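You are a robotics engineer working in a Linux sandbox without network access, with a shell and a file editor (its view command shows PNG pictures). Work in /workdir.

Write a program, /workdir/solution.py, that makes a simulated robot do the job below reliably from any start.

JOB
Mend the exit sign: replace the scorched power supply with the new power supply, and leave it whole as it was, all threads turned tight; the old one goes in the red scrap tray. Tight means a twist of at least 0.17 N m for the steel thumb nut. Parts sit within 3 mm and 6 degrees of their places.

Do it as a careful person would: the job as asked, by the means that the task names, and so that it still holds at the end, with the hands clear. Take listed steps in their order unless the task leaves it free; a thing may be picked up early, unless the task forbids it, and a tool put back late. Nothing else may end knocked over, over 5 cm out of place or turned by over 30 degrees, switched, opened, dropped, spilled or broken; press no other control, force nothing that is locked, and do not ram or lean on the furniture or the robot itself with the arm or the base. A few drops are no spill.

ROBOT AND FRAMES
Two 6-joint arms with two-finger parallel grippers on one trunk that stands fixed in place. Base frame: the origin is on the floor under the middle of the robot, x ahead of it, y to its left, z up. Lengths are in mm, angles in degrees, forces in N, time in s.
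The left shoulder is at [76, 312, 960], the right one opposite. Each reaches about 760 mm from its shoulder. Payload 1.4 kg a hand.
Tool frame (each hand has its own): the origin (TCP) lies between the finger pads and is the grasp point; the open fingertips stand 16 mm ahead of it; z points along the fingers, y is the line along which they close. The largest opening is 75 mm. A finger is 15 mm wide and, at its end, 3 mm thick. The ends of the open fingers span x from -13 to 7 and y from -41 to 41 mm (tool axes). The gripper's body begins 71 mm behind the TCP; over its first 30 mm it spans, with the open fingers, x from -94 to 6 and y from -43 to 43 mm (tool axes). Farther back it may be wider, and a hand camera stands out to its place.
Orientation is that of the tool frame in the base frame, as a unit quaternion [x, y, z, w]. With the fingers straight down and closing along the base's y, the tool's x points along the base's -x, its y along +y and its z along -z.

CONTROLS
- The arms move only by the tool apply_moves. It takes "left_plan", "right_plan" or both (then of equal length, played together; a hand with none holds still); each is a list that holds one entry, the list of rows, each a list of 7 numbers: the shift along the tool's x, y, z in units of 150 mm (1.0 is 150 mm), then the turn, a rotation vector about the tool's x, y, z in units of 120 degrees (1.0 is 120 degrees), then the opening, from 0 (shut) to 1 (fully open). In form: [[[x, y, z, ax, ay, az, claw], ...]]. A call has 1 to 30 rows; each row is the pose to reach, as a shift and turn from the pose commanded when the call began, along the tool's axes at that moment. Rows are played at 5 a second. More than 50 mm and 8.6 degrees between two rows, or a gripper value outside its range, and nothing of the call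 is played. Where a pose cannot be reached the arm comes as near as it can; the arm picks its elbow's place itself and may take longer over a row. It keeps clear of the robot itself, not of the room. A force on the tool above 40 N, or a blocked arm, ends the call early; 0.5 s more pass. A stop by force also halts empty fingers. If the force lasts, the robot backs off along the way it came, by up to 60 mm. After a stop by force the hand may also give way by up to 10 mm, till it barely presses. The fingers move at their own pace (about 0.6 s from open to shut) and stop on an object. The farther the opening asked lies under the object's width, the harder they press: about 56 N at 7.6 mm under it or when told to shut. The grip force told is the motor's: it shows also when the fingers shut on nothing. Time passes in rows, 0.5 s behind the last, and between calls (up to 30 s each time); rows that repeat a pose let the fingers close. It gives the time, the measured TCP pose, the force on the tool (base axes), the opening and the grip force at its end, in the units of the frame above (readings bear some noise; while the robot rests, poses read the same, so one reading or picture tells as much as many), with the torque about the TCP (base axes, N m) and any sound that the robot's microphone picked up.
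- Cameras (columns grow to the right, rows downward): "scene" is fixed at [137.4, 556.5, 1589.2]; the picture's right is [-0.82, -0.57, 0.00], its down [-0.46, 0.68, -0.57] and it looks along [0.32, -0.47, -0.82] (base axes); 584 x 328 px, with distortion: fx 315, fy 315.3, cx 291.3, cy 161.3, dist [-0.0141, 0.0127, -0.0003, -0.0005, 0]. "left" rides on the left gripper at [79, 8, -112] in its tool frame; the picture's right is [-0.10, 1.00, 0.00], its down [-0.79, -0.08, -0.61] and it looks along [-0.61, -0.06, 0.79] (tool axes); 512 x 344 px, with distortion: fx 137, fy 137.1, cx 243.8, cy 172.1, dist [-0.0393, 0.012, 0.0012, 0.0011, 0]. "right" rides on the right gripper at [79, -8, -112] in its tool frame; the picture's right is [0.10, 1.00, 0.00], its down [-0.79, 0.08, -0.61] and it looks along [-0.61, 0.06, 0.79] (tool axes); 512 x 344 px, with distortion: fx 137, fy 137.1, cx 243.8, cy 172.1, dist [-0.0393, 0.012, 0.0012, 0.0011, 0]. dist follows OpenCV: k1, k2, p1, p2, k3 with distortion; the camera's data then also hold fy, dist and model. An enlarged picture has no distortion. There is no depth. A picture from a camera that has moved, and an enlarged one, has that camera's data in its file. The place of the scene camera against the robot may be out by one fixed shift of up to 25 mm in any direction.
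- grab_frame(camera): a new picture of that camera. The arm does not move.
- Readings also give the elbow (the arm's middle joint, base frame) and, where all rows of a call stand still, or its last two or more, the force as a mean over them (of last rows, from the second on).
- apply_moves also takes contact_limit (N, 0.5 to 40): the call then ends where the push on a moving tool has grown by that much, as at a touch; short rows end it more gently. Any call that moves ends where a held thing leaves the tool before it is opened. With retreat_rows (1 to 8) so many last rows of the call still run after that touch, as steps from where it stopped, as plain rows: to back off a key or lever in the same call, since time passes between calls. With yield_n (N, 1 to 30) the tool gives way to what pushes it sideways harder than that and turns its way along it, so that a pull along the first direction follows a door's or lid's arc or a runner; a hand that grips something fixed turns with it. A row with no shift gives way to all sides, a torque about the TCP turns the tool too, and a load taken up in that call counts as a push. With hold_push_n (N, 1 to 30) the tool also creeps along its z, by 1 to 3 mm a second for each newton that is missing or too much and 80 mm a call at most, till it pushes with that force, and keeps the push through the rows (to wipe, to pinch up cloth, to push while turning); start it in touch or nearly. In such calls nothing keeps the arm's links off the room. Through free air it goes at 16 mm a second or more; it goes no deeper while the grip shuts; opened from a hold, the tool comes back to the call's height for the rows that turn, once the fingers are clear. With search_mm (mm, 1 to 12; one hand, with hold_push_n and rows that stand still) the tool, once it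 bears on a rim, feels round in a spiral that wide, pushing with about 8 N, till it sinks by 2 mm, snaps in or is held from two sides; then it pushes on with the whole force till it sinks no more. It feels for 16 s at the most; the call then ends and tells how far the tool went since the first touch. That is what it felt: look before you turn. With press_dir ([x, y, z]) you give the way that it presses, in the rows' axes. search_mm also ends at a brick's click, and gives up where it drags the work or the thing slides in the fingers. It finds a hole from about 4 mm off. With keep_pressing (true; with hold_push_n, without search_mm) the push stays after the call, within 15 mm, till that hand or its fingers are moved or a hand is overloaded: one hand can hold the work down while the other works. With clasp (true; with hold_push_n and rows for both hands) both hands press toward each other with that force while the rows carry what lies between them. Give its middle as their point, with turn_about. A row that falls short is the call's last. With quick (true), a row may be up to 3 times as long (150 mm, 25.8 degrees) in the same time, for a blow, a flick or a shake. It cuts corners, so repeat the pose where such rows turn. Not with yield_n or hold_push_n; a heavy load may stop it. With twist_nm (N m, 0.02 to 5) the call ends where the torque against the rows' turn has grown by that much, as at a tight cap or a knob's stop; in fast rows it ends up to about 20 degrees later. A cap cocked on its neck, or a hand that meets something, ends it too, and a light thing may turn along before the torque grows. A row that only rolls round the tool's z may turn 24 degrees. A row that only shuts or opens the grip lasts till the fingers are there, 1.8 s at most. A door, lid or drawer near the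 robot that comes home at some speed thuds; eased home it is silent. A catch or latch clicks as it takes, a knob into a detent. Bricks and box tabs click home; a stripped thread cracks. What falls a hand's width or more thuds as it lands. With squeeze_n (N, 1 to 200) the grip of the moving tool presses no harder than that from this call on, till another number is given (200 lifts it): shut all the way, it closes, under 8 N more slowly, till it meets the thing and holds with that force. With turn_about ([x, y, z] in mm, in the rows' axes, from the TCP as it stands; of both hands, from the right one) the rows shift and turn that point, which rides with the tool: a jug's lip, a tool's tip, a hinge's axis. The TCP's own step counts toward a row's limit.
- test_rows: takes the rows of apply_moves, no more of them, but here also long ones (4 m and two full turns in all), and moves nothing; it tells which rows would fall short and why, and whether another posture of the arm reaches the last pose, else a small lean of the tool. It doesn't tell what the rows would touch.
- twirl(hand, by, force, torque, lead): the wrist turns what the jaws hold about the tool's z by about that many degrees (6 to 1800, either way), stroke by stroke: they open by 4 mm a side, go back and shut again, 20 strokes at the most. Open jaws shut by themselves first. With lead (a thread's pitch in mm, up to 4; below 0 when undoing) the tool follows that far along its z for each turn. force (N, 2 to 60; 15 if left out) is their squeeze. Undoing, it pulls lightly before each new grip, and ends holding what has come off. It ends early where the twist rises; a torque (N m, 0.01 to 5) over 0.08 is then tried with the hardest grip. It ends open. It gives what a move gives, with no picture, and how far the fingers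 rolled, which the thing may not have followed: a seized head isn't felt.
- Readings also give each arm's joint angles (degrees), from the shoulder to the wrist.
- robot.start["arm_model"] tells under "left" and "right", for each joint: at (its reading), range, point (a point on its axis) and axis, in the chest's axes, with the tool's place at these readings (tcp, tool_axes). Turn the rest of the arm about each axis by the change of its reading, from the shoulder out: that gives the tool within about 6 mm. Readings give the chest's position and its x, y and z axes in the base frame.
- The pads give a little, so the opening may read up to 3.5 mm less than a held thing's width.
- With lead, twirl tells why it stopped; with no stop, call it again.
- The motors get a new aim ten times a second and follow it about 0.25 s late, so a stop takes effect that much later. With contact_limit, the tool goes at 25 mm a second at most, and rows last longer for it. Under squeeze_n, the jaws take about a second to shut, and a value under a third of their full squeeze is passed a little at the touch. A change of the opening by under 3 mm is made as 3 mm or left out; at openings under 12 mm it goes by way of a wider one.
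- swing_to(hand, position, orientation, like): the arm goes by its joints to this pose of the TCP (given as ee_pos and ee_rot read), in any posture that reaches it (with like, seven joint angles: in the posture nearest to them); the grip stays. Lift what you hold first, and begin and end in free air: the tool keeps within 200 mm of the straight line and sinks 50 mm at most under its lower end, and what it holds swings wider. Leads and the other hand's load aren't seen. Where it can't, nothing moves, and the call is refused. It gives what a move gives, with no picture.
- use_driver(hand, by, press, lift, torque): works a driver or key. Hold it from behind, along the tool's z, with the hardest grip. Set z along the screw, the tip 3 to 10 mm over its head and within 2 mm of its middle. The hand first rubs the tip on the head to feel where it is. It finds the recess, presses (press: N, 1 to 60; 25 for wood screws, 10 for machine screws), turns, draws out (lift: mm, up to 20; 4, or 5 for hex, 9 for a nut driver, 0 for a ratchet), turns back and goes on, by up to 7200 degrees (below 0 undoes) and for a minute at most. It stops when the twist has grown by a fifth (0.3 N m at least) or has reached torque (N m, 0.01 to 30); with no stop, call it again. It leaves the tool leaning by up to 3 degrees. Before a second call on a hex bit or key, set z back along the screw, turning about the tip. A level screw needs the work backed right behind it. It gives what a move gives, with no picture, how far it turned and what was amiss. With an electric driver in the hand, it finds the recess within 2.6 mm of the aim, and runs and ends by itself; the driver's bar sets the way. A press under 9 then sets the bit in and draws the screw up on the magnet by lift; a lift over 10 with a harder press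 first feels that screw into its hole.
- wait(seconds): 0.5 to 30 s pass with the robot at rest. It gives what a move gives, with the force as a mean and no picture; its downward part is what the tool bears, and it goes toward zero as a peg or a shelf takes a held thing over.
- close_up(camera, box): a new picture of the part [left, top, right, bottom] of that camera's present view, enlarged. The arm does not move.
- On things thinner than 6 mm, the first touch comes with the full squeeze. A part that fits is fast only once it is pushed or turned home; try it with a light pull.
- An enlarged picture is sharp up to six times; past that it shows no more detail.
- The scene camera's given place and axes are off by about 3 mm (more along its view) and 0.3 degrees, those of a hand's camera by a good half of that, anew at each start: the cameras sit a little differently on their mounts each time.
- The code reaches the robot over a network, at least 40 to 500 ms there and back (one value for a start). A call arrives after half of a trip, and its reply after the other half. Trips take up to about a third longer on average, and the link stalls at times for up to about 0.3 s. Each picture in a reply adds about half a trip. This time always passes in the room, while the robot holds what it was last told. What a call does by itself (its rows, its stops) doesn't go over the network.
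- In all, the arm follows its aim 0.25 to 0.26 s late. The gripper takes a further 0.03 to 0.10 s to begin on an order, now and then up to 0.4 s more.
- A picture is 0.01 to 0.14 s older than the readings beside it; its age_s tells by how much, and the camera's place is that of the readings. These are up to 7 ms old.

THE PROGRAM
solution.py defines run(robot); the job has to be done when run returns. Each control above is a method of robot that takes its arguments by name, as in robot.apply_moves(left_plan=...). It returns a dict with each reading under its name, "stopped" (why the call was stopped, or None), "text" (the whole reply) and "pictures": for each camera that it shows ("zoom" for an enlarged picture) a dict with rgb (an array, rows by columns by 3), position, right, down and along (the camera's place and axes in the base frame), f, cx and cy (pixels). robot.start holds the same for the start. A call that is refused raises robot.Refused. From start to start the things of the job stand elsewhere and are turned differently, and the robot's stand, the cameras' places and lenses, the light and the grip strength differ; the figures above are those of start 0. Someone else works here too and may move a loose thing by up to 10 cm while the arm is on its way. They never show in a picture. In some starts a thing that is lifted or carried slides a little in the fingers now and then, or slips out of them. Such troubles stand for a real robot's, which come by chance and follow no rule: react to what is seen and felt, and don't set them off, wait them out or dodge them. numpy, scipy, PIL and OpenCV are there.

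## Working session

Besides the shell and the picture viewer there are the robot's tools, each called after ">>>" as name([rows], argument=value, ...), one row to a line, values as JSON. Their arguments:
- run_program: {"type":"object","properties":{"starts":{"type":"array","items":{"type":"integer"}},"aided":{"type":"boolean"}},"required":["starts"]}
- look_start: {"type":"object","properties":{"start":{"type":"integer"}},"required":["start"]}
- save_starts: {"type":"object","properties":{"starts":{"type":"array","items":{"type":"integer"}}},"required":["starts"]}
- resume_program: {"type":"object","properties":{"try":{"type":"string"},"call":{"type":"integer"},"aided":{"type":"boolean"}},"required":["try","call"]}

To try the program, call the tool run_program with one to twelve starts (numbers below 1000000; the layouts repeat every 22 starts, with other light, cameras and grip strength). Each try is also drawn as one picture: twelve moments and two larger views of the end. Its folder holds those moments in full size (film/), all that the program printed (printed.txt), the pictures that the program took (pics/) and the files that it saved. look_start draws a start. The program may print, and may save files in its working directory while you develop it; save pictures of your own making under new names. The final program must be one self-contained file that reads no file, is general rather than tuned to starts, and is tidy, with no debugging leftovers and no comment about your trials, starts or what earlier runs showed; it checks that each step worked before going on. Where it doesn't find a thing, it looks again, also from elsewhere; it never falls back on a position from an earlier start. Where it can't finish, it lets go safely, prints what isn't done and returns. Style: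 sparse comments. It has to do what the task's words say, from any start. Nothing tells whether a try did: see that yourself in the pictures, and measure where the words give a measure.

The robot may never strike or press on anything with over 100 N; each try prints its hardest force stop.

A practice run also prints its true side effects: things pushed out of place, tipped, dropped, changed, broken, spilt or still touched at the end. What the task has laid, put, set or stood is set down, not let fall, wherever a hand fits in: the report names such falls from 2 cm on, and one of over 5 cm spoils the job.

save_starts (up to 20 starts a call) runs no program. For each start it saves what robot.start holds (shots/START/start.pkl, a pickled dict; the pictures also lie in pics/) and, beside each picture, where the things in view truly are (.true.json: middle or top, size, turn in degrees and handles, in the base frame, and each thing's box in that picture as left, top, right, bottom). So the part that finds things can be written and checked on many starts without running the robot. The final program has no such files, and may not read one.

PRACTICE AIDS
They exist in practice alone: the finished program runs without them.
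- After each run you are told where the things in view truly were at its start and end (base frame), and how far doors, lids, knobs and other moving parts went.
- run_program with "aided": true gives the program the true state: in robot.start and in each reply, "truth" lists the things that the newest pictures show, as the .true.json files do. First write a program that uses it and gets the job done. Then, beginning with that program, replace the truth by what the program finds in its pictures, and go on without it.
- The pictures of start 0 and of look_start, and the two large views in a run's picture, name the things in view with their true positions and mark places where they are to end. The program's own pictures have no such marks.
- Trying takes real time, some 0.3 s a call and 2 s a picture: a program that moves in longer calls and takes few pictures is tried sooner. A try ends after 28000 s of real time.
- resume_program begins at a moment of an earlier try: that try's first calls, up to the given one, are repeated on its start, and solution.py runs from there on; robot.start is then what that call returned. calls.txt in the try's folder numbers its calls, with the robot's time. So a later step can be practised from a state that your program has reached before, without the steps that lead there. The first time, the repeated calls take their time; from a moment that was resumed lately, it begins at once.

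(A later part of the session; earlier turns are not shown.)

```bash
cd /workdir && cat src/c_vision.py
```

```text
# ---------------------------------------------------------------- seeing

def colour_features(rgb):
    log = np.log(rgb + 6)
    r, g, b = log[..., 0], log[..., 1], log[..., 2]
    return np.stack([(r + g + b) / 3, r - g, b - (r + g) / 2], -1)


def sample(image, uv):
    uv = np.asarray(uv, np.float32)
    flat = uv.reshape(-1, 2)
    grid = np.zeros((-(-max(len(flat), 1) // 1024) * 1024, 2), np.float32)
    grid[:len(flat)] = flat
    out = cv2.remap(image, grid.reshape(-1, 1024, 2), None, cv2.INTER_LINEAR, borderMode=cv2.BORDER_REPLICATE)
    return out.reshape((-1,) + image.shape[2:])[:len(flat)].reshape(uv.shape[:-1] + image.shape[2:])


class Picture:
    """T is the camera's pose: first as the robot gives it, later in the sign's frame."""

    def __init__(self, data):
        self.rgb = np.asarray(data["rgb"]).astype(np.float32)
        self.features = colour_features(cv2.GaussianBlur(self.rgb, (0, 0), 0.7))
        self.size = np.array(self.rgb.shape[1::-1])
        self.focal = np.array([data["f"], data.get("fy", data["f"])], float)
        self.centre = np.array([data["cx"], data["cy"]], float)
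        self.dist = np.asarray(data.get("dist", np.zeros(5)), float)
        axes = np.column_stack([data["right"], data["down"], data["along"]])
        self.T = pose(data["position"], Rotation.from_matrix(axes).as_matrix())
        self.sure = False
        self.id = data.get("id")  #DEV

    def project(self, points):
        points = apply(inv(self.T), points)
        xy = points[..., :2] / np.maximum(points[..., 2:], 1e-3)
        if self.dist.any():
            k1, k2, p1, p2, k3 = self.dist
            x, y = xy[..., 0], xy[..., 1]
            r2 = np.minimum(x * x + y * y, 6.0)
            radial = 1 + r2 * (k1 + r2 * (k2 + r2 * k3))
            xy = np.stack([x * radial + 2 * p1 * x * y + p2 * (r2 + 2 * x * x),
                           y * radial + p1 * (r2 + 2 * y * y) + 2 * p2 * x * y], -1)
        return xy * self.focal + self.centre

    def rays(self, uv):
        xy = (np.asarray(uv, float) - self.centre) / self.focal
        return unit(np.concatenate([xy, np.ones_like(xy[..., :1])], -1)) @ self.T[:3, :3].T

    def on_level(self, uv, z):
        rays = self.rays(uv)
        return self.T[:3, 3] + rays * (z - self.T[2, 3]) / np.minimum(rays[..., 2:], -1e-3)

    def shows(self, points, margin=4):
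        uv = self.project(points)
        return ((uv > margin) & (uv < self.size - 1 - margin)).all(-1)

    def pixel_size(self, points):
        return np.maximum((points - self.T[:3, 3]) @ self.T[:3, 2], 40) / self.focal[0]


def cast(bodies, eye, rays):
    """Distance and surface of what each ray meets first."""
    depth, surface = np.full(len(rays), np.inf), np.full(len(rays), 2 * OTHER)
    for body in bodies:
        origin, local = apply(inv(body.T), eye), rays @ body.T[:3, :3]
        for solid in body.solids:
            which, distance, face = solid.hit(origin, local)
            if len(which):
                nearer = distance < depth[which]
                depth[which[nearer]], surface[which[nearer]] = distance[nearer], face[nearer]
    return depth, surface


class Edges:
    """The edge points of some bodies that a picture should show, and where it does show them."""

    def __init__(self, picture, bodies, others, reach):
        self.picture, eye = picture, picture.T[:3, 3]
        pieces = []
        for body in bodies:
            for solid in body.solids:
                if solid.traced:
                    points, outs, inner = solid.outline(apply(inv(body.T), eye), 6 * picture.pixel_size(apply(body.T, solid.middle)))
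                    pieces.append((apply(body.T, points), outs @ body.T[:3, :3].T, inner))
        points, outs, inner = (np.concatenate(column) for column in zip(*pieces))
        shown = picture.shows(points)
        points, outs, inner = points[shown], outs[shown], inner[shown]
        uv = picture.project(points)
        along = unit(picture.project(points + 0.1 * np.cross(outs, unit(points - eye))) - uv)
        normal = along[:, ::-1] * (1, -1)
        across = (normal * (picture.project(points + 0.1 * outs) - uv)).sum(1)
        normal *= np.sign(across)[:, None]
        pixel = 0.1 / np.maximum(np.abs(across), 1e-3)

        offsets = np.array([-3.5, -1.0, 1.2, 4.0])[:, None] * pixel + np.array([0, 0, 0.3, 0.3])[:, None]
        depth, surface = cast(bodies + others, eye, unit(points + offsets[..., None] * outs - eye).reshape(-1, 3))
        depth, surface = depth.reshape(4, -1) - norm(points - eye), surface.reshape(4, -1)
        # The tops of these materials look much like their sides.
        inner, surface = (s - s % 2 * np.isin(s // 2, (WOOD, WHITE, STEEL, YELLOW, RED, FINGER, MIRROR)) for s in (inner, surface))
        outer = surface[2]
        step = LOOK[outer // 2] - LOOK[inner // 2]
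        weights = step / (SPREAD[outer // 2] ** 2 + SPREAD[inner // 2] ** 2)
        contrast = (weights * step).sum(1)
        sure = contrast > 2.5
        keep = ((surface[0] == inner) & (surface[1] == inner) & (outer != inner) & (surface[3] == outer)
                & (depth[1] > -6 - 8 * pixel) & ((depth[2] > -2 - 4 * pixel) | (inner // 2 == outer // 2)) & (sure | (reach <= 6)))
        self.points, self.normal, self.sure = points[keep], normal[keep], sure[keep]
        self.weights = weights[keep] / np.maximum(contrast[keep], 1e-6)[:, None]
        self.inner, self.outer = inner[keep], outer[keep]  #DEV
        self.search(uv[keep], reach)

    def profile(self, image, uv, offsets):
        line = uv[:, None] + offsets[:, None] * self.normal[:, None]
        along = self.normal[:, None, ::-1] * (1, -1)
        return sum(sample(image, line + k * along) for k in (-1.3, 0, 1.3)) / 3

    def search(self, uv, reach):
        level = self.profile(self.picture.features, uv, np.arange(-reach - 3, reach + 4))
        change = (level[:, 3:-1] + level[:, 4:] - level[:, 1:-3] - level[:, :-4]) / 2
        step = np.where(self.sure[:, None], (change * self.weights[:, None]).sum(-1), norm(change / (0.9, 0.45, 0.6)))
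        peak = (step[:, 1:-1] >= step[:, :-2]) & (step[:, 1:-1] >= step[:, 2:]) & (step[:, 1:-1] > 0.16)
        t = np.arange(-reach, reach + 1)
        score = np.where(peak, np.minimum(step[:, 1:-1], 0.5) * (1 - 0.5 * np.abs(t) / reach), 0)
        uv = uv + t[score.argmax(1), None] * self.normal
        fine = np.arange(-3, 3.01, 0.5)
        for _ in range(2):
            rgb = self.profile(self.picture.rgb, uv, fine)
            # The edge lies where the inner colour fades just as the outer one comes in.
            ends = np.stack([rgb[:, :3].mean(1), rgb[:, -3:].mean(1)], 1)
            gram = ends @ ends.transpose(0, 2, 1)
            gram += 0.04 * gram.mean((1, 2), keepdims=True) + np.eye(2)
            rates = np.linalg.solve(gram, ends @ np.diff(rgb, axis=1).transpose(0, 2, 1))
            slope = np.maximum(-rates[:, 0], 0) * np.maximum(rates[:, 1], 0)
            uv = uv + ((slope @ (fine[1:] - 0.25)) / (slope.sum(1) + 1e-6))[:, None] * self.normal
        self.uv, self.found = uv, score.max(1) > 0

    def errors(self, D, pivot):
        """Pixel errors after the motion D, and their slopes for a further motion in the pivot's axes."""
        points = apply(D, self.points)
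        at = self.picture.project(points)
        pull = np.stack([((self.picture.project(points + 0.01 * axis) - at) * self.normal).sum(1) / 0.01
                         for axis in pivot[:3, :3].T], 1)
        twist = np.radians(np.cross(apply(inv(pivot), points), pull))
        return ((self.uv - at) * self.normal).sum(1), np.hstack([pull, twist])


class Fit:
    """The motion D that lays the bodies' edges on those in the pictures. spread limits it, in the pivot's axes."""

    def __init__(self, pictures, bodies, pivot, spread, within, others=(), carried=()):
        logfit(locals())  #DEV
        spread = np.asarray(spread, float)
        self.D, self.share, self.count, self.covariance = np.eye(4), 0.0, 0, np.diag(spread ** 2)
        widest = np.clip(within / min(picture.pixel_size(pivot[:3, 3]) for picture in pictures), 5, 40)
        for reach in np.geomspace(widest, 2, int(np.log(widest / 2) * 2) + 2).round().astype(int):
            around = list(others) + [body.moved(self.D) for body in carried]
            edges = [Edges(picture, [body.moved(self.D) for body in bodies], around, reach) for picture in pictures]
            found, sure = np.concatenate([e.found for e in edges]), np.concatenate([e.sure for e in edges])
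            if len(found) < 8:
                return
            begin = inv(self.D)
            for scale in np.geomspace(max(reach * 0.6, 0.8), max(reach * 0.15, 0.5), 5):
                at = self.D @ pivot
                error, J = (np.concatenate(column) for column in zip(*[e.errors(self.D @ begin, at) for e in edges]))
                weight = found * np.where(sure, 1, 0.6) / (1 + (error / scale) ** 2) ** 2 / (2 * scale) ** 2
                H = (J.T * weight) @ J + np.diag(spread ** -2.0)
                pulled = (J.T * weight) @ error - as_vector(inv(pivot) @ at) / spread ** 2
                self.D = as_pose(as_vector(at @ as_pose(np.linalg.solve(H, pulled)) @ inv(pivot)))
        good = found & (np.abs(error) < 1.2)
        self.count = int(good.sum())
        self.share = np.average(good, weights=np.where(sure, 1, 0.25))
        axes = np.kron(np.eye(2), at[:3, :3])
        self.covariance = axes @ np.linalg.inv(H) @ axes.T
        self.debug = edges, self.D @ begin, good, error  #DEV
```

```bash
cd /workdir && cat src/d_arm.py
```

```text
# ---------------------------------------------------------------- the arms

JOINTS = [0, 1, 3, 4, 5, 6]
# How far each joint trails its command: against its motion, and always. Its stiffness in N m per degree.
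DRAG = np.array([0.2, 0.82, 0.5, 0.36, 0.3, 0.38])
DROOP = np.array([0.0, -0.15, 0.0, 0.0, 0.0, 0.0])
STIFFNESS = np.radians([70, 70, 70, 10, 10, 10])
# Spread of an arm's unknowns: joint offsets, pose of its base, sag of three joints, place of the tool.
ERROR_SPREAD = np.r_[2, 2, 3, 3.5, 3, 3, 50, 50, 30, 0.2, 0.2, 6, 0.6, 0.6, 0.6, 0.7, 0.7, 0.7]
GEAR_PLAY = np.array([0.14, 0.06, 0.08, 0.14, 0.14, 0.16])
TRUNK = Body([box(-300, 150, -420, 420, 850, 895, OTHER), box(-300, 120, -360, 360, 850, 1020, OTHER)])
# In the tool frame: where the last two axes meet, and the middles of the hand's bulky parts.
WRIST, WRIST_LINK = np.array([-44.5, 0, -166.5, 1]), 74.0
BULGES = np.array([(79, 0, -112, 1), (-70, -25, -85, 1), (-70, 25, -85, 1), (-44, 0, -170, 1)])


class Trouble(Exception):
    """A step did not work out."""


class Arm:
    """One arm. Poses are the tool's true ones in the sign's frame, unless they are called nominal."""

    def __init__(self, robot, name):
        self.robot, self.name, self.reply = robot, name, robot.start
        self.side = -1 if name == "left" else 1
        model = robot.start["arm_model"][name]
        chest = pose(robot.start["chest position"], np.transpose(robot.start["chest axes"]))
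        self.zero = np.array(model["at"])[JOINTS]
        self.limits = np.array(model["range"])[JOINTS] + (2.0, -2.0)
        self.points = apply(chest, np.array(model["point"])[JOINTS])
        self.axes = unit(np.array(model["axis"])[JOINTS] @ chest[:3, :3].T)
        self.home = as_pose(as_vector(chest @ pose(model["tcp"], np.transpose(model["tool_axes"]))))
        upper, fore = unit(np.diff(self.points[1:4], axis=0))
        self.limits[2, 0] = self.zero[2] - np.degrees(np.arccos(upper @ fore)) + 14
        self.lens = Picture(robot.start["pictures"][name])
        self.mount = inv(self.read()) @ self.lens.T
        self.opening, self.in_step = 75.0, False
        self.take(robot.start)
        self.command, self.q_command = self.read(), self.q
        self.set_base(np.eye(4))

    def set_base(self, base):
        self.base, self.correction, self.sightings = base, np.eye(4), []
        self.errors, self.doubt = np.zeros(len(ERROR_SPREAD)), np.diag(ERROR_SPREAD ** 2)

    def read(self):
        return pose(self.reply[self.name + "_ee_pos"], Rotation.from_quat(self.reply[self.name + "_ee_rot"]).as_matrix())

    @property
    def width(self):
        return self.reply[self.name + "_width"]

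    @property
    def tool(self):
        return self.forward(self.q)[0] @ self.correction

    @property
    def stand(self):
        """The robot's base frame in the sign's frame."""
        return as_pose(self.errors[6:12]) @ self.base

    def gripper(self):
        return Body(gripper_solids(round(self.width, 1)), self.tool)

    def nominal(self, q):
        """The tool's pose in the base frame as the robot reckons it, and its Jacobian."""
        R, t, axes, points = np.eye(3), np.zeros(3), [], []
        for axis, point, angle in zip(self.axes, self.points, q - self.zero):
            axes.append(R @ axis)
            points.append(R @ point + t)
            R = R @ rot(axis * angle)
            t = points[-1] - R @ point
        T = pose(t, R) @ self.home
        return T, np.vstack([np.radians(np.cross(axes, T[:3, 3] - points)).T, np.transpose(axes)])

    def forward(self, q, errors=None):
        e = self.errors if errors is None else errors
        q = q + e[:6]
        q[1:4] += e[12:15] * self.nominal(q)[1][2, 1:4] / 8
        T, J = self.nominal(q)
        base = as_pose(e[6:12]) @ self.base
        return base @ T @ pose(e[15:18]), (base[:3, :3] @ J.reshape(2, 3, 6)).reshape(6, 6)

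    def link_angles(self, T):
        """The angles of the links, elbow up, for nominal poses."""
        wrist = (T @ WRIST)[..., :3] - self.points[0]
        out = unit(wrist * (1, 1, 0))
        side, up = np.cross((0, 0, 1), out), np.array([0, 0, 1])
        along = [(T[..., :3, 2] * axis).sum(-1) for axis in (out, side, -up)]
        pitch = np.arctan2(along[0], along[2])
        across = np.cos(pitch)[..., None] * out + np.sin(pitch)[..., None] * up
        shoulder = self.points[1] - self.points[0]
        r = norm(wrist[..., :2]) - WRIST_LINK * np.sin(pitch) - norm(shoulder[:2])
        h = wrist[..., 2] + WRIST_LINK * np.cos(pitch) - shoulder[2]
        upper, fore = norm(np.diff(self.points[1:4], axis=0))
        bend = np.arccos(np.clip((r * r + h * h - upper ** 2 - fore ** 2) / (2 * upper * fore), -1, 1))
        lean = np.arctan2(r, h) - np.arctan2(fore * np.sin(bend), upper + fore * np.cos(bend))
        roll = np.arctan2((T[..., :3, 1] * across).sum(-1), -(T[..., :3, 0] * across).sum(-1))
        return np.degrees(np.stack([np.arctan2(out[..., 1], out[..., 0]), lean, bend, -pitch - lean - bend,
                                    np.arcsin(np.clip(along[1], -1, 1)), -roll], -1)) * (self.side, 1, 1, 1, -self.side, -self.side)

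    def posture(self, T):
        """Joint angles for poses, to about a degree."""
        return self.zero + self.link_angles(inv(self.stand) @ T) - self.link_angles(self.home) - self.errors[:6]

    def solve(self, T):
        q = self.posture(T)
        for _ in range(8):
            at, J = self.forward(q)
            miss = gap(at, T)
            if np.abs(miss).max() < 0.02:
                return q
            q = np.clip(q + np.linalg.solve(J.T @ J + 1e-4 * np.eye(6), J.T @ miss), *self.limits.T)
        raise Trouble(f"a pose is out of the {self.name} arm's reach")

    def strain(self, T):
        """Grows as poses near the joints' limits or the trunk; infinite where they can't be held."""
        q = self.posture(T)
        trunk = TRUNK.distance(np.swapaxes(inv(self.stand) @ T @ BULGES.T, -1, -2)[..., :3]).min(-1) - 42
        room = np.concatenate([np.minimum(q - self.limits[:, 0], self.limits[:, 1] - q), trunk[..., None] / 3], -1)
        return np.where(room.min(-1) < 2.5, np.inf, (np.maximum(14 - room, 0) ** 2).sum(-1) / 10)

    def spread(self):
        """How far the tool may be from where it is thought to be."""
        at, J = self.forward(self.q)
        slope = np.column_stack([gap(at, self.forward(self.q, self.errors + 0.01 * d)[0]) / 0.01
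                                 for d in np.eye(len(self.errors))])
        return 1.3 * np.sqrt(np.diag(slope @ self.doubt @ slope.T) + ((J * GEAR_PLAY) ** 2).sum(1))

    def learn(self, seen, covariance):
        """Refits the arm's errors to all the poses at which the tool has been seen."""
        J = self.forward(self.q)[1] * GEAR_PLAY
        whiten = inv(np.linalg.cholesky(J @ J.T + 6 * covariance + np.diag([0.05] * 3 + [0.003] * 3)))
        self.sightings = [s for s in self.sightings if np.abs(s[0] - self.q).max() > 5][-20:] + [(self.q, seen, whiten)]

        def residuals(e):
            return np.concatenate([W @ gap(self.forward(q, e)[0], T) for q, T, W in self.sightings] + [e / ERROR_SPREAD])

        for _ in range(3 if len(self.sightings) < 4 else 1):
            r = residuals(self.errors)
            slope = np.column_stack([(residuals(self.errors + 0.01 * d) - r) / 0.01 for d in np.eye(len(self.errors))])
            self.doubt = inv(slope.T @ slope)
            self.errors = self.errors - self.doubt @ slope.T @ r

    def take(self, reply):
        self.reply = reply
        angles = np.array(reply[self.name + "_joint angles"])[JOINTS]
        at, J = self.nominal(angles)
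        weight = np.r_[3.0, 3.0, 3.0, 8.0, 8.0, 8.0]
        self.q = angles + np.linalg.lstsq(np.vstack([J * weight[:, None], 12 * np.eye(6)]),
                                          np.r_[gap(at, self.read()) * weight, np.zeros(6)], rcond=None)[0]

    def swing(self, q):
        """Goes by the joints, which also makes the robot's commanded pose known."""
        T = self.nominal(q)[0]
        try:
            self.take(self.robot.swing_to(hand=self.name, position=T[:3, 3].tolist(), like=np.insert(q, 2, 0).tolist(),
                                          orientation=Rotation.from_matrix(T[:3, :3]).as_quat().tolist()))
        except self.robot.Refused as refusal:
            raise Trouble(str(refusal))
        self.settle(q)
        self.in_step = True

    def settle(self, q):
        """Notes what the robot is commanded to after a call that should have ended at q."""
        stop = self.reply["stopped"] or next((key for key in self.reply if "out of reach" in key), None)
        self.q_command = self.q if stop else q
        self.command = self.nominal(self.q_command)[0]
        if stop:
            self.in_step = False
            raise Trouble(stop)

    def play(self, commands, **options):
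        """Sends joint commands as rows."""
        poses, before = [], self.q_command
        for q in commands:
            step = gap(self.nominal(before)[0], self.nominal(q)[0])
            count = int(np.ceil(max(norm(step[:3]) / 45, norm(step[3:]) / 8.2, 0.01)))
            poses += [before + (q - before) * k / count for k in range(1, count + 1)]
            before = q
        while poses:
            steps = [as_vector(inv(self.command) @ self.nominal(q)[0]) for q in poses[:30]]
            rows = [[*(step[:3] / 150).tolist(), *(step[3:] / 120).tolist(), float(self.opening / 75)]
                    for step in itertools.takewhile(lambda step: norm(step[3:]) < 170, steps)]
            try:
                self.take(self.robot.apply_moves(**{self.name + "_plan": [rows]}, **options))
            except self.robot.Refused as refusal:
                raise Trouble(str(refusal))
            self.settle(poses[len(rows) - 1])
            poses = poses[len(rows):]

    def follow(self, path, **options):
        """Goes through joint angles, one row each, leading each joint by its drag and easing off at the end."""
        path = [self.q, *path]
        path[-1:] = [path[-1] + s * (path[-2] - path[-1]) for s in (0.4, 0.1, 0)]
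        lead, commands = np.clip(self.q_command - self.q - DROOP, -DRAG, DRAG), []
        for before, q in zip(path, path[1:]):
            lead = np.clip(lead + 6 * (q - before), -DRAG, DRAG)
            commands.append(q + lead + DROOP)
        self.play(commands, **options)

    def trace(self, q, poses, pace):
        """Joint angles, row by row, on straight lines from q through the poses."""
        path = []
        for A, B in zip([self.forward(q)[0], *poses], poses):
            step = gap(A, B)
            count = int(max(norm(step[:3]) / pace, norm(step[3:]) / 7.5)) + 1
            path += [self.solve(pose(A[:3, 3] + s * step[:3], rot(s * step[3:]) @ A[:3, :3]))
                     for s in np.arange(1, count + 1) / count]
        return path

    def move(self, *poses, pace=8.0, **options):
        self.follow(self.trace(self.q, [T @ inv(self.correction) for T in poses], pace), **options)

    def rise(self, height, pace=8.0):
        self.move(shift(z=height) @ self.tool, pace=pace)

    def slopes(self, point):
        """The Jacobian of a point that rides with the tool."""
        J = self.forward(self.q)[1]
        return np.vstack([J[:3] + np.radians(np.cross(J[3:].T, point - self.tool[:3, 3])).T, J[3:]])

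    def nudge(self, step, rows=3):
        """Turns some joints a little, first taking up their drag, while the others rest."""
        way, lead = np.sign(step), self.q_command - self.q - DROOP
        moving = np.abs(step) > 0.03
        begin = np.where(moving, self.q + DROOP + way * np.clip(lead * way, DRAG, 2 * DRAG), self.q_command)
        self.play([begin + moving * step * min(k / rows, 1) for k in range(rows + 3)])

    def trim(self, point, dx, dy, yaw):
        """Shifts a point sideways by the wrist alone, which sticks least."""
        self.nudge(np.r_[0, 0, 0, 0.9 * np.linalg.solve(self.slopes(point)[[0, 1, 5], 3:], (dx, dy, yaw))])

    def dip(self, point, dz):
        """Raises or lowers a point by the shoulder alone, so along a known arc."""
        self.nudge(np.r_[0, dz / self.slopes(point)[2, 1], 0, 0, 0, 0], rows=int(abs(dz) / 2) + 2)

    def load(self, point, push=0.0, twist=0.0, rows=4):
        """Presses down (N) and twists about the vertical (N m) at a point that something holds still."""
        J = self.slopes(point)
        give = (twist * J[5] - push * np.degrees(J[2]) / 1000) / STIFFNESS
        end = self.q + DROOP + give + DRAG * np.clip(3 * give, -1, 1)
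        self.play([self.q_command + (end - self.q_command) * k / rows for k in range(1, rows + 1)])

    def grip(self, opening, **options):
        self.opening = opening
        self.play([self.q_command] * 2, **options)

    def picture(self, points=None, zoom=6.0):
        """An undistorted picture from the hand's camera that frames those of the points that are in view."""
        size = self.lens.size
        self.lens.T = self.tool @ self.mount
        uv = np.array([(0, 0), size])
        if points is not None and self.lens.shows(points, 0).any():
            uv = self.lens.project(points[self.lens.shows(points, 0)])
        half = size / 2 * np.clip((np.ptp(uv, axis=0) / size).max() + 0.06, 1 / zoom, 0.95)
        centre = np.clip((uv.min(0) + uv.max(0)) / 2, half, size - half)
        frame = [int(round(v)) for v in (*(centre - half), *(centre + half))]
        picture = Picture(self.robot.close_up(camera=self.name, box=frame)["pictures"]["zoom"])
        picture.T = self.lens.T
        return picture
```

```bash
cd /workdir && cat src/e_bench.py src/f_plan.py
```

```text
# ---------------------------------------------------------------- the bench and what lies on it

CELL = 3.0
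FLOOR = np.stack(np.meshgrid(np.arange(-540, 541, CELL), np.arange(-330, 241, CELL), 0.0, indexing="ij"), -1)[:, :, 0]
BOARD_POINTS = Body(BOARD[:1]).cloud(20)
WALL = [box(-5000, 5000, -5000, 5000, 900, 910, WHITE, traced=False)]


def cells(points):
    index = np.round((points[..., :2] - FLOOR[0, 0, :2]) / CELL).astype(int)
    return tuple(np.clip(index[..., k], 0, FLOOR.shape[k] - 1) for k in (0, 1))


def relief(bodies, below=np.inf):
    """A height map of the bodies, or of their solids that reach below a height."""
    heights = np.zeros(FLOOR.shape[:2], np.float32)
    solids = [apply(body.T, solid.corners) for body in bodies for solid in body.solids]
    for corners in sorted(solids, key=lambda corners: corners[:, 2].max()):
        if corners[:, 2].min() < below:
            outline = cv2.convexHull(np.column_stack(cells(corners)[::-1]).astype(np.int32))
            cv2.fillConvexPoly(heights, outline, float(corners[:, 2].max()))
    return heights


def widen(heights, by):
    size = 2 * int(round(by / CELL)) + 1
    return cv2.dilate(heights, cv2.getStructuringElement(cv2.MORPH_ELLIPSE, (size, size)))


def depth_into(mask):
    return CELL * cv2.distanceTransform(mask.astype(np.uint8), cv2.DIST_L2, 5)


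def blobs(mask, least=6):
    """The pixels of each connected patch, the largest first."""
    _, labels, stats, _ = cv2.connectedComponentsWithStats(mask.astype(np.uint8))
    return [np.argwhere(labels == k)[:, ::-1] for k in 1 + np.argsort(-stats[1:, 4])[:30] if stats[k, 4] >= least]


def rectangle(points):
    """Middle, sides (the longer first) and yaw of the smallest level rectangle round the points."""
    middle, sides, yaw = cv2.minAreaRect(points[:, :2].astype(np.float32))
    return np.r_[middle, points[0, 2]], np.sort(sides)[::-1], yaw + 90 * (sides[0] < sides[1])


class Bench:
    """Keeps track of the sign, the loose parts and the free room, by the hands' cameras."""

    def __init__(self, robot):
        self.arms = [Arm(robot, "left"), Arm(robot, "right")]
        ends = [turn(z=angle) @ shift(-STUD_X, 0, DECK) for angle in (0, 180)]
        self.nuts = [Part("thumb nut", NUT, end @ shift(z=CLAMP_HEIGHT), STEEL, 11.0, 24.0, (0,), STUD_TOP) for end in ends]
        self.clamps = [Part("end clamp", CLAMP, end, BLACK, 30.0, 42.0, (0, 6), STUD_TOP) for end in ends]
        self.hood = Part("hood", HOOD, shift(z=DECK), GREEN, 24.0, 56.0, (10, 30, 50), RIB_TOP)
        self.old = Part("scorched supply", SCORCHED, shift(z=POCKET), BROWN, 16.5, 24.0, (0, 10, 20), DECK)
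        self.new = Part("new supply", SUPPLY, shift(z=POCKET), BLUE, 16.5, 24.0, (0, 10, 20), DECK)
        self.tray = Part("scrap tray", TRAY, np.eye(4), RED)
        self.parts = [self.hood, *self.clamps, *self.nuts, self.old, self.tray, self.new]
        self.tray.found = self.new.found = False
        self.bare = np.zeros(FLOOR.shape[:2], bool)
        self.clutter = np.zeros(FLOOR.shape[:2], np.float32)

    def resting(self, but=()):
        return [part for part in self.parts if part.found and not part.arm and part not in but]

    def held(self, arm):
        return [part for part in self.parts if part.arm is arm]

    def hands(self):
        return [body for arm in self.arms for body in (arm.gripper(), *self.held(arm))]

    def around(self, part):
        return [Body(BENCH), Body(BOARD)] + [body for body in self.resting() + self.hands() if body is not part]

    def heights(self, but=()):
        return np.maximum(relief([Body(BOARD)] + self.resting(but)), self.clutter)

    def other(self, arm):
        return self.arms[arm is self.arms[0]]

    def calibrate(self, arm):
        """Finds how the camera sits on the hand from the outline of the open fingers."""
        picture = arm.picture(apply(arm.tool, [(0, 0, -5)]), zoom=3)
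        fit = Fit([picture], [arm.gripper()], arm.tool, (2, 2, 2, 0.15, 0.15, 0.15), 5, [Body(WALL, picture.T)])
        if fit.share > 0.5:
            arm.mount = inv(fit.D @ arm.tool) @ picture.T
        snap(fit, "fingers")  #DEV

    def find_sign(self, arm):
        """Looks for the green hood, and from the sign's edges finds where the arm stands."""
        arm.set_base(np.eye(4))
        wide = arm.picture()
        eye = wide.T[:3, 3]
        tint = wide.features - np.median(wide.features, (0, 1))
        green = cv2.morphologyEx(np.uint8((tint[..., 1] < -0.4) & (tint[..., 2] < 0.25)), cv2.MORPH_CLOSE, np.ones((3, 3)))
        sign = [Body(BOARD), self.hood, *self.clamps, *self.nuts]
        for pixels in blobs(green, 25)[:4]:
            middle, sides, yaw = rectangle(wide.on_level(pixels, eye[2] - 250))
            way = (middle - eye) * 235 / sides[0]
            yaw = -90 + wrap(yaw + 90, 180)
            guesses = [pose(eye + scale * way) @ turn(z=yaw) @ shift(z=-50) for scale in (1, 0.94, 1.06, 0.88, 1.12, 1.2)]
            if not 120 < -way[2] < 600:
                continue
            picture = arm.picture(apply(guesses[0], BOARD_POINTS * 1.15 + (0, 0, 40)))
            for guess in guesses:
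                fit = Fit([picture], [body.moved(guess) for body in sign], guess, (30, 30, 30, 3, 3, 10), 30,
                          [arm.gripper()], [Body(BENCH, guess)])
                snap(fit, "find")  #DEV
                if fit.share > 0.7 and fit.count > 80:
                    seen = inv(fit.D @ guess) @ arm.tool
                    arm.set_base(level(pose(seen[:3, 3], seen[:3, :3] @ arm.tool[:3, :3].T)) @ pose(-arm.tool[:3, 3]))
                    arm.learn(seen, np.diag([4, 4, 4, 0.1, 0.1, 0.1]))
                    return self.look(arm) is not None
        return False

    def look(self, arm, *points):
        """A picture of the sign and the points. It is sure if the sign in it has told where the hand truly is."""
        arm.correction = np.eye(4)
        picture = arm.picture(np.vstack([BOARD_POINTS, *points]))
        own = [arm.gripper(), *self.held(arm)]
        marks = [Body(BOARD)] + [part for part in (self.hood, self.old) if part.is_home()]
        rest = [Body(BENCH)] + self.resting(marks) + [self.other(arm).gripper(), *self.held(self.other(arm))]
        spread = arm.spread()
        within = 2 * norm(spread[:3]) + norm(spread[3:]) * norm(arm.tool[:3, 3]) / 40
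        for wider in (1, 3):
            fit = Fit([picture], marks, pose(arm.tool[:3, 3]), spread * wider, within * wider, own, rest)
            picture.sure = fit.share > 0.62 and fit.count > 25
            snap(fit, "look", arm.name, spread, gap(arm.tool, inv(fit.D) @ arm.tool))  #DEV
            if picture.sure:
                seen = inv(fit.D) @ arm.tool
                arm.learn(seen, fit.covariance)
                arm.correction = inv(arm.tool) @ seen
                picture.T = seen @ arm.mount
                break
        return picture

    def measure(self, part, pictures, spread, within, pivot=None):
        """Corrects a part's pose by its edges; False where the pictures don't show it there."""
        fit = Fit(pictures, [part], part.T if pivot is None else pivot, spread, within, self.around(part))
        snap(fit, part.name, gap(part.T, fit.D @ part.T))  #DEV
        if fit.share < 0.6 or fit.count < 10:
            return False
        part.T = fit.D @ part.T
        return True

    def tint(self, picture):
        """The picture's colours, with its brightness and colour cast taken out."""
        spots = picture.project(FLOOR[(np.abs(FLOOR[..., 0]) < 260) & (np.abs(FLOOR[..., 1] + 70) < 100)])
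        spots = spots[((spots > 0) & (spots < picture.size)).all(1)]
        return picture.features + LOOK[TABLE] - np.median(sample(picture.features, spots), 0)

    def find(self, part, views):
        """Looks for a part among the unexplained patches of its colour, trying each from close up."""
        size = np.sort(np.ptp(part.points[:, :2], axis=0))[::-1]
        centred = shift(-(part.points[:, 0].min() + part.points[:, 0].max()) / 2)
        patches = []
        for arm, wide in views:
            match = norm((self.tint(wide) - LOOK[part.material]) / SPREAD[part.material]) < 2.8
            match[match] = np.isinf(cast(self.around(part)[1:], wide.T[:3, 3], wide.rays(np.argwhere(match)[:, ::-1]))[0])
            match = cv2.morphologyEx(np.uint8(match), cv2.MORPH_CLOSE, np.ones((3, 3)))
            for pixels in blobs(cv2.morphologyEx(match, cv2.MORPH_OPEN, np.ones((2, 2)))):
                middle, sides, yaw = rectangle(wide.on_level(pixels, part.height * 0.6))
                odd = norm(np.log(sides / (size + part.height / 2))) + norm(middle - part.T[:3, 3]) / 600
                patches.append((odd, arm, shift(*middle[:2]) @ turn(z=yaw)))
        for _, arm, place in sorted(patches, key=lambda patch: patch[0])[:6]:
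            picture = arm.picture(apply(place, part.points * 1.3))
            guesses = [place @ turn(z=yaw) @ centred for yaw in range(0, 30 if part.solids is NUT else 360, 30)]
            fits = [Fit([picture], [Body(part.solids, T)], T, (15, 15, 1, 0.3, 0.3, 20), 18, self.around(part)) for T in guesses]
            fit, T = max(zip(fits, guesses), key=lambda pair: pair[0].share * (pair[0].count > 12))
            snap(fit, "find " + part.name, as_vector(fit.D @ T), [round(float(f.share), 2) for f in fits])  #DEV
            if fit.share > 0.66 and fit.count > 12:
                part.T, part.found = fit.D @ T, True
                if part is self.new:
                    self.read_label(picture)
                return
        raise Trouble(f"the {part.name} is not to be seen")

    def read_label(self, picture):
        """Turns the supply's frame so that its label reads along x: the upper line is the longer one."""
        x, y = np.meshgrid(np.arange(-26, 26, 0.5), np.arange(0.5, 7, 0.5))
        line = np.stack([x, y, np.full_like(x, SUPPLY_HEIGHT)], -1)
        upper, lower = (sample(picture.features, picture.project(apply(self.new.T @ turn(z=a), line)))[..., 0].mean() for a in (0, 180))
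        dbg("label", upper, lower)  #DEV
        if upper > lower:
            self.new.T = self.new.T @ turn(z=180)

    def chart(self, pictures):
        """Maps where the bench is bare. Unknown things count as the taller the wider they are."""
        self.bare, taken = np.zeros((2,) + FLOOR.shape[:2], bool)
        for picture in pictures:
            eye = picture.T[:3, 3]
            depth = cast([Body(BOARD)] + self.resting() + self.hands(), eye, unit(FLOOR - eye).reshape(-1, 3))[0]
            in_view = picture.shows(FLOOR) & np.isinf(depth).reshape(FLOOR.shape[:2])
            plain = norm((sample(self.tint(picture), picture.project(FLOOR)) - LOOK[TABLE]) / SPREAD[TABLE]) < 2.6
            self.bare |= in_view & plain
            taken |= (depth_into(in_view) > 10) & ~plain
        self.bare = cv2.medianBlur(np.uint8(self.bare), 3) > 0
        behind_front = np.cumsum(depth_into(self.bare) > 15, axis=1) > 0
        self.clutter = np.clip(5 * (depth_into(taken & ~self.bare & behind_front) - CELL), 0, 300)


# ---------------------------------------------------------------- planning

PITCHES = (5, 12, 20, 25, 30, 35, 40)
REGRASP_COST = 8.0


def headroom(points, heights):
    return (points[..., 2] - heights[cells(points)]).min(-1)


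class Planner(Bench):
    """Chooses hands, grips, places on the bench and ways between them."""

    def __init__(self, robot):
        super().__init__(robot)
        self.reserved = []

    def spots(self, part):
        """Free places on the bench for a part, and what speaks against each."""
        kept = [body for owner, body in self.reserved if owner is not part]
        free = (self.bare | (widen(relief([part], below=5), 9) > 0)) & (np.maximum(self.heights([part]), relief(kept, below=55)) == 0)
        room = depth_into(free)
        middles = FLOOR[::4, ::4][room[::4, ::4] > part.width / 2 + 6]
        places, costs = [], []
        for yaw in range(0, 360, 30 if part.solids is NUT else 15):
            clear = room[cells(middles[:, None] + apply(turn(z=yaw), part.points[part.points[:, 2] > part.height - 2]))].min(1)
            places += [pose(middle) @ turn(z=yaw) for middle in middles[clear > 7]]
            costs += list((np.maximum(26 - clear, 0) ** 2 / 60 + norm(middles - part.home[:3, 3]) / 60)[clear > 7])
        return np.reshape(places, (-1, 4, 4)), np.array(costs)

    def spots_in_tray(self, part):
        walls = widen(relief([self.tray]), 9)
        places = [level(self.tray.T) @ shift(x, y, TRAY_FLOOR) @ turn(z=yaw)
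                  for x in (-24, -12, 0, 12, 24) for y in (-40, -20, 0, 20, 40) for yaw in range(0, 360, 15)]
        places = np.array([T for T in places if headroom(apply(T, part.points), walls) > -3])
        return places, norm(places[:, :2, 3] - self.tray.T[:2, 3]) / 15

    def crowding(self, part, but=()):
        """A function that tells how near a hand at a pose, open for the part, comes to other things."""
        heights = self.heights([part, *but])
        near, far = widen(heights, 3), widen(heights, 9)
        points = gripper_points(part.opening)
        margin = np.clip(-points[:, 2:] / 5, 0, 10) * (0, 0, 1)

        def cost(tool):
            at = apply(tool, points)
            return np.inf if headroom(at - margin / 3, near) < 0 else 3.0 * (headroom(at - margin, far) < 0)
        return cost

    def plan(self, part, goals, but=()):
        """The cheapest way to one of the goals, as legs (arm, grasp, place), with a rest on the bench if need be."""
        goals, goal_costs = goals
        spots, spot_costs = self.spots(part)
        places = np.concatenate([[part.T], goals, spots])
        raised = shift(z=max(part.rim - part.home[2, 3], 30) + 12) @ places
        to_sign = -places[:, :2, 3] / np.maximum(norm(places[:, :2, 3]), 100)[:, None]
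        holds = [(arm, turn(z=yaw) @ hand((0, -along, part.grip_height), 0, pitch), (pitch - 20) ** 2 / 150 + 0.5 * k)
                 for arm in self.arms for yaw in (range(0, 360, 30) if part.solids is NUT else (-90, 90))
                 for pitch in PITCHES for k, along in enumerate(part.grip_places)]
        if part.arm:
            holds.append((part.arm, inv(part.place), 0.0))
        table = np.array([cost + arm.strain(places @ grasp) / 2 + arm.strain(raised @ grasp) / 2
                          + 2 * (norm(to_sign) + (to_sign * unit((places @ grasp)[:, :2, 0])).sum(1)) for arm, grasp, cost in holds])
        checked, crowding = set(), self.crowding(part, but)
        if part.arm:
            table[:-1, 0], table[-1, 0] = np.inf, 0
            checked.add((len(holds) - 1, 0))
        while True:
            leave, arrive = table[:, 0], table[:, 1:1 + len(goals)] + goal_costs
            first, second = (table[:, 1 + len(goals):] + end[:, None] for end in (leave, arrive.min(1)))
            direct, relay = leave + arrive.min(1), first.min(0) + second.min(0) + spot_costs + REGRASP_COST
            if np.isinf(min(direct.min(), relay.min())):
                raise Trouble(f"there is no way to move the {part.name}")
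            last, legs = direct.argmin(), []
            if relay.min() < direct.min():
                spot = relay.argmin()
                last, legs = second[:, spot].argmin(), [(first[:, spot].argmin(), 1 + len(goals) + spot)]
            legs.append((last, 1 + arrive[last].argmin()))
            unchecked = {(legs[0][0], 0), (last, legs[0][1]), *legs} - checked
            if not unchecked:
                dbg("plan", part.name, min(direct.min(), relay.min()), len(checked), [(holds[h][0].name, holds[h][1][:3, 3].round(), round(180 - tilt_of(holds[h][1])), places[p][:2, 3].round(), round(yaw_of(places[p])), round(bearing(-(places[p] @ holds[h][1])[:, 1]))) for h, p in legs])  #DEV
                return [(*holds[hold][:2], places[place]) for hold, place in legs]
            for hold, place in unchecked:
                table[hold, place] += crowding(places[place] @ holds[hold][1])
            checked |= unchecked

    def reserve(self, part, legs):
        """Keeps the room free that these legs will need."""
        start = part.T
        for _, grasp, place in legs:
            bodies = [Body(part.solids, place)] + [Body(gripper_solids(part.opening), T @ grasp) for T in (start, place)]
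            self.reserved += [(part, body) for body in bodies]
            start = place

    def stroke(self, nut):
        """The arm, the pitch and the yaws of the hand that give the longest easy stroke on a nut."""
        crowding, yaws = self.crowding(nut), np.arange(-140, 141, 7)
        point, best = apply(nut.home, (0, 0, nut.grip_height)), (np.inf,)
        for arm, pitch in itertools.product(self.arms, PITCHES):
            tools = np.array([hand(point, yaw, pitch) for yaw in yaws])
            costs = np.maximum(arm.strain(tools), arm.strain(shift(z=20) @ tools)) + [crowding(tool) for tool in tools]
            costs += (pitch - 20) ** 2 / 300 + np.abs(yaws - 45 * np.sign(point[0])) / 100 - 8
            for a, b in itertools.combinations(range(len(yaws) + 1), 2):
                if 5 < b - a <= 22 and costs[a:b].sum() < best[0]:
                    best = costs[a:b].sum(), arm, pitch, yaws[a:b]
        if np.isinf(best[0]):
            raise Trouble("no hand can turn the thumb nut")
        dbg("stroke", best[0], best[1].name, best[2], best[3][[0, -1]])  #DEV
        return best[1:]

    def route(self, arm, goal):
        """Joint angles up, across and down to a pose, no higher than it takes to clear everything."""
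        start, heights = arm.forward(arm.q)[0], widen(self.heights(), 12)
        points = np.vstack([gripper_points(round(max(arm.width, arm.opening)))] + [apply(part.place, part.points) for part in self.held(arm)])
        for z in min(start[2, 3], goal[2, 3]) + np.arange(0, 300, 8):
            over = [shift(z=max(z - T[2, 3], 0)) @ T for T in (start, goal)]
            a, b = arm.q if z <= start[2, 3] else arm.solve(over[0]), arm.solve(over[1])
            count = int(norm(gap(*over) * (1, 1, 1, 3, 3, 3)) / 22) + 1
            across = np.linspace(a, b, 2 * count + 1)
            if all(headroom(apply(arm.forward(q)[0], points), heights) > 9 for q in across):
                return arm.trace(arm.q, over[:1], 12) + list(across[::2]) + arm.trace(b, [goal], 12)
        raise Trouble(f"the {self.name} hand's way is blocked")
```

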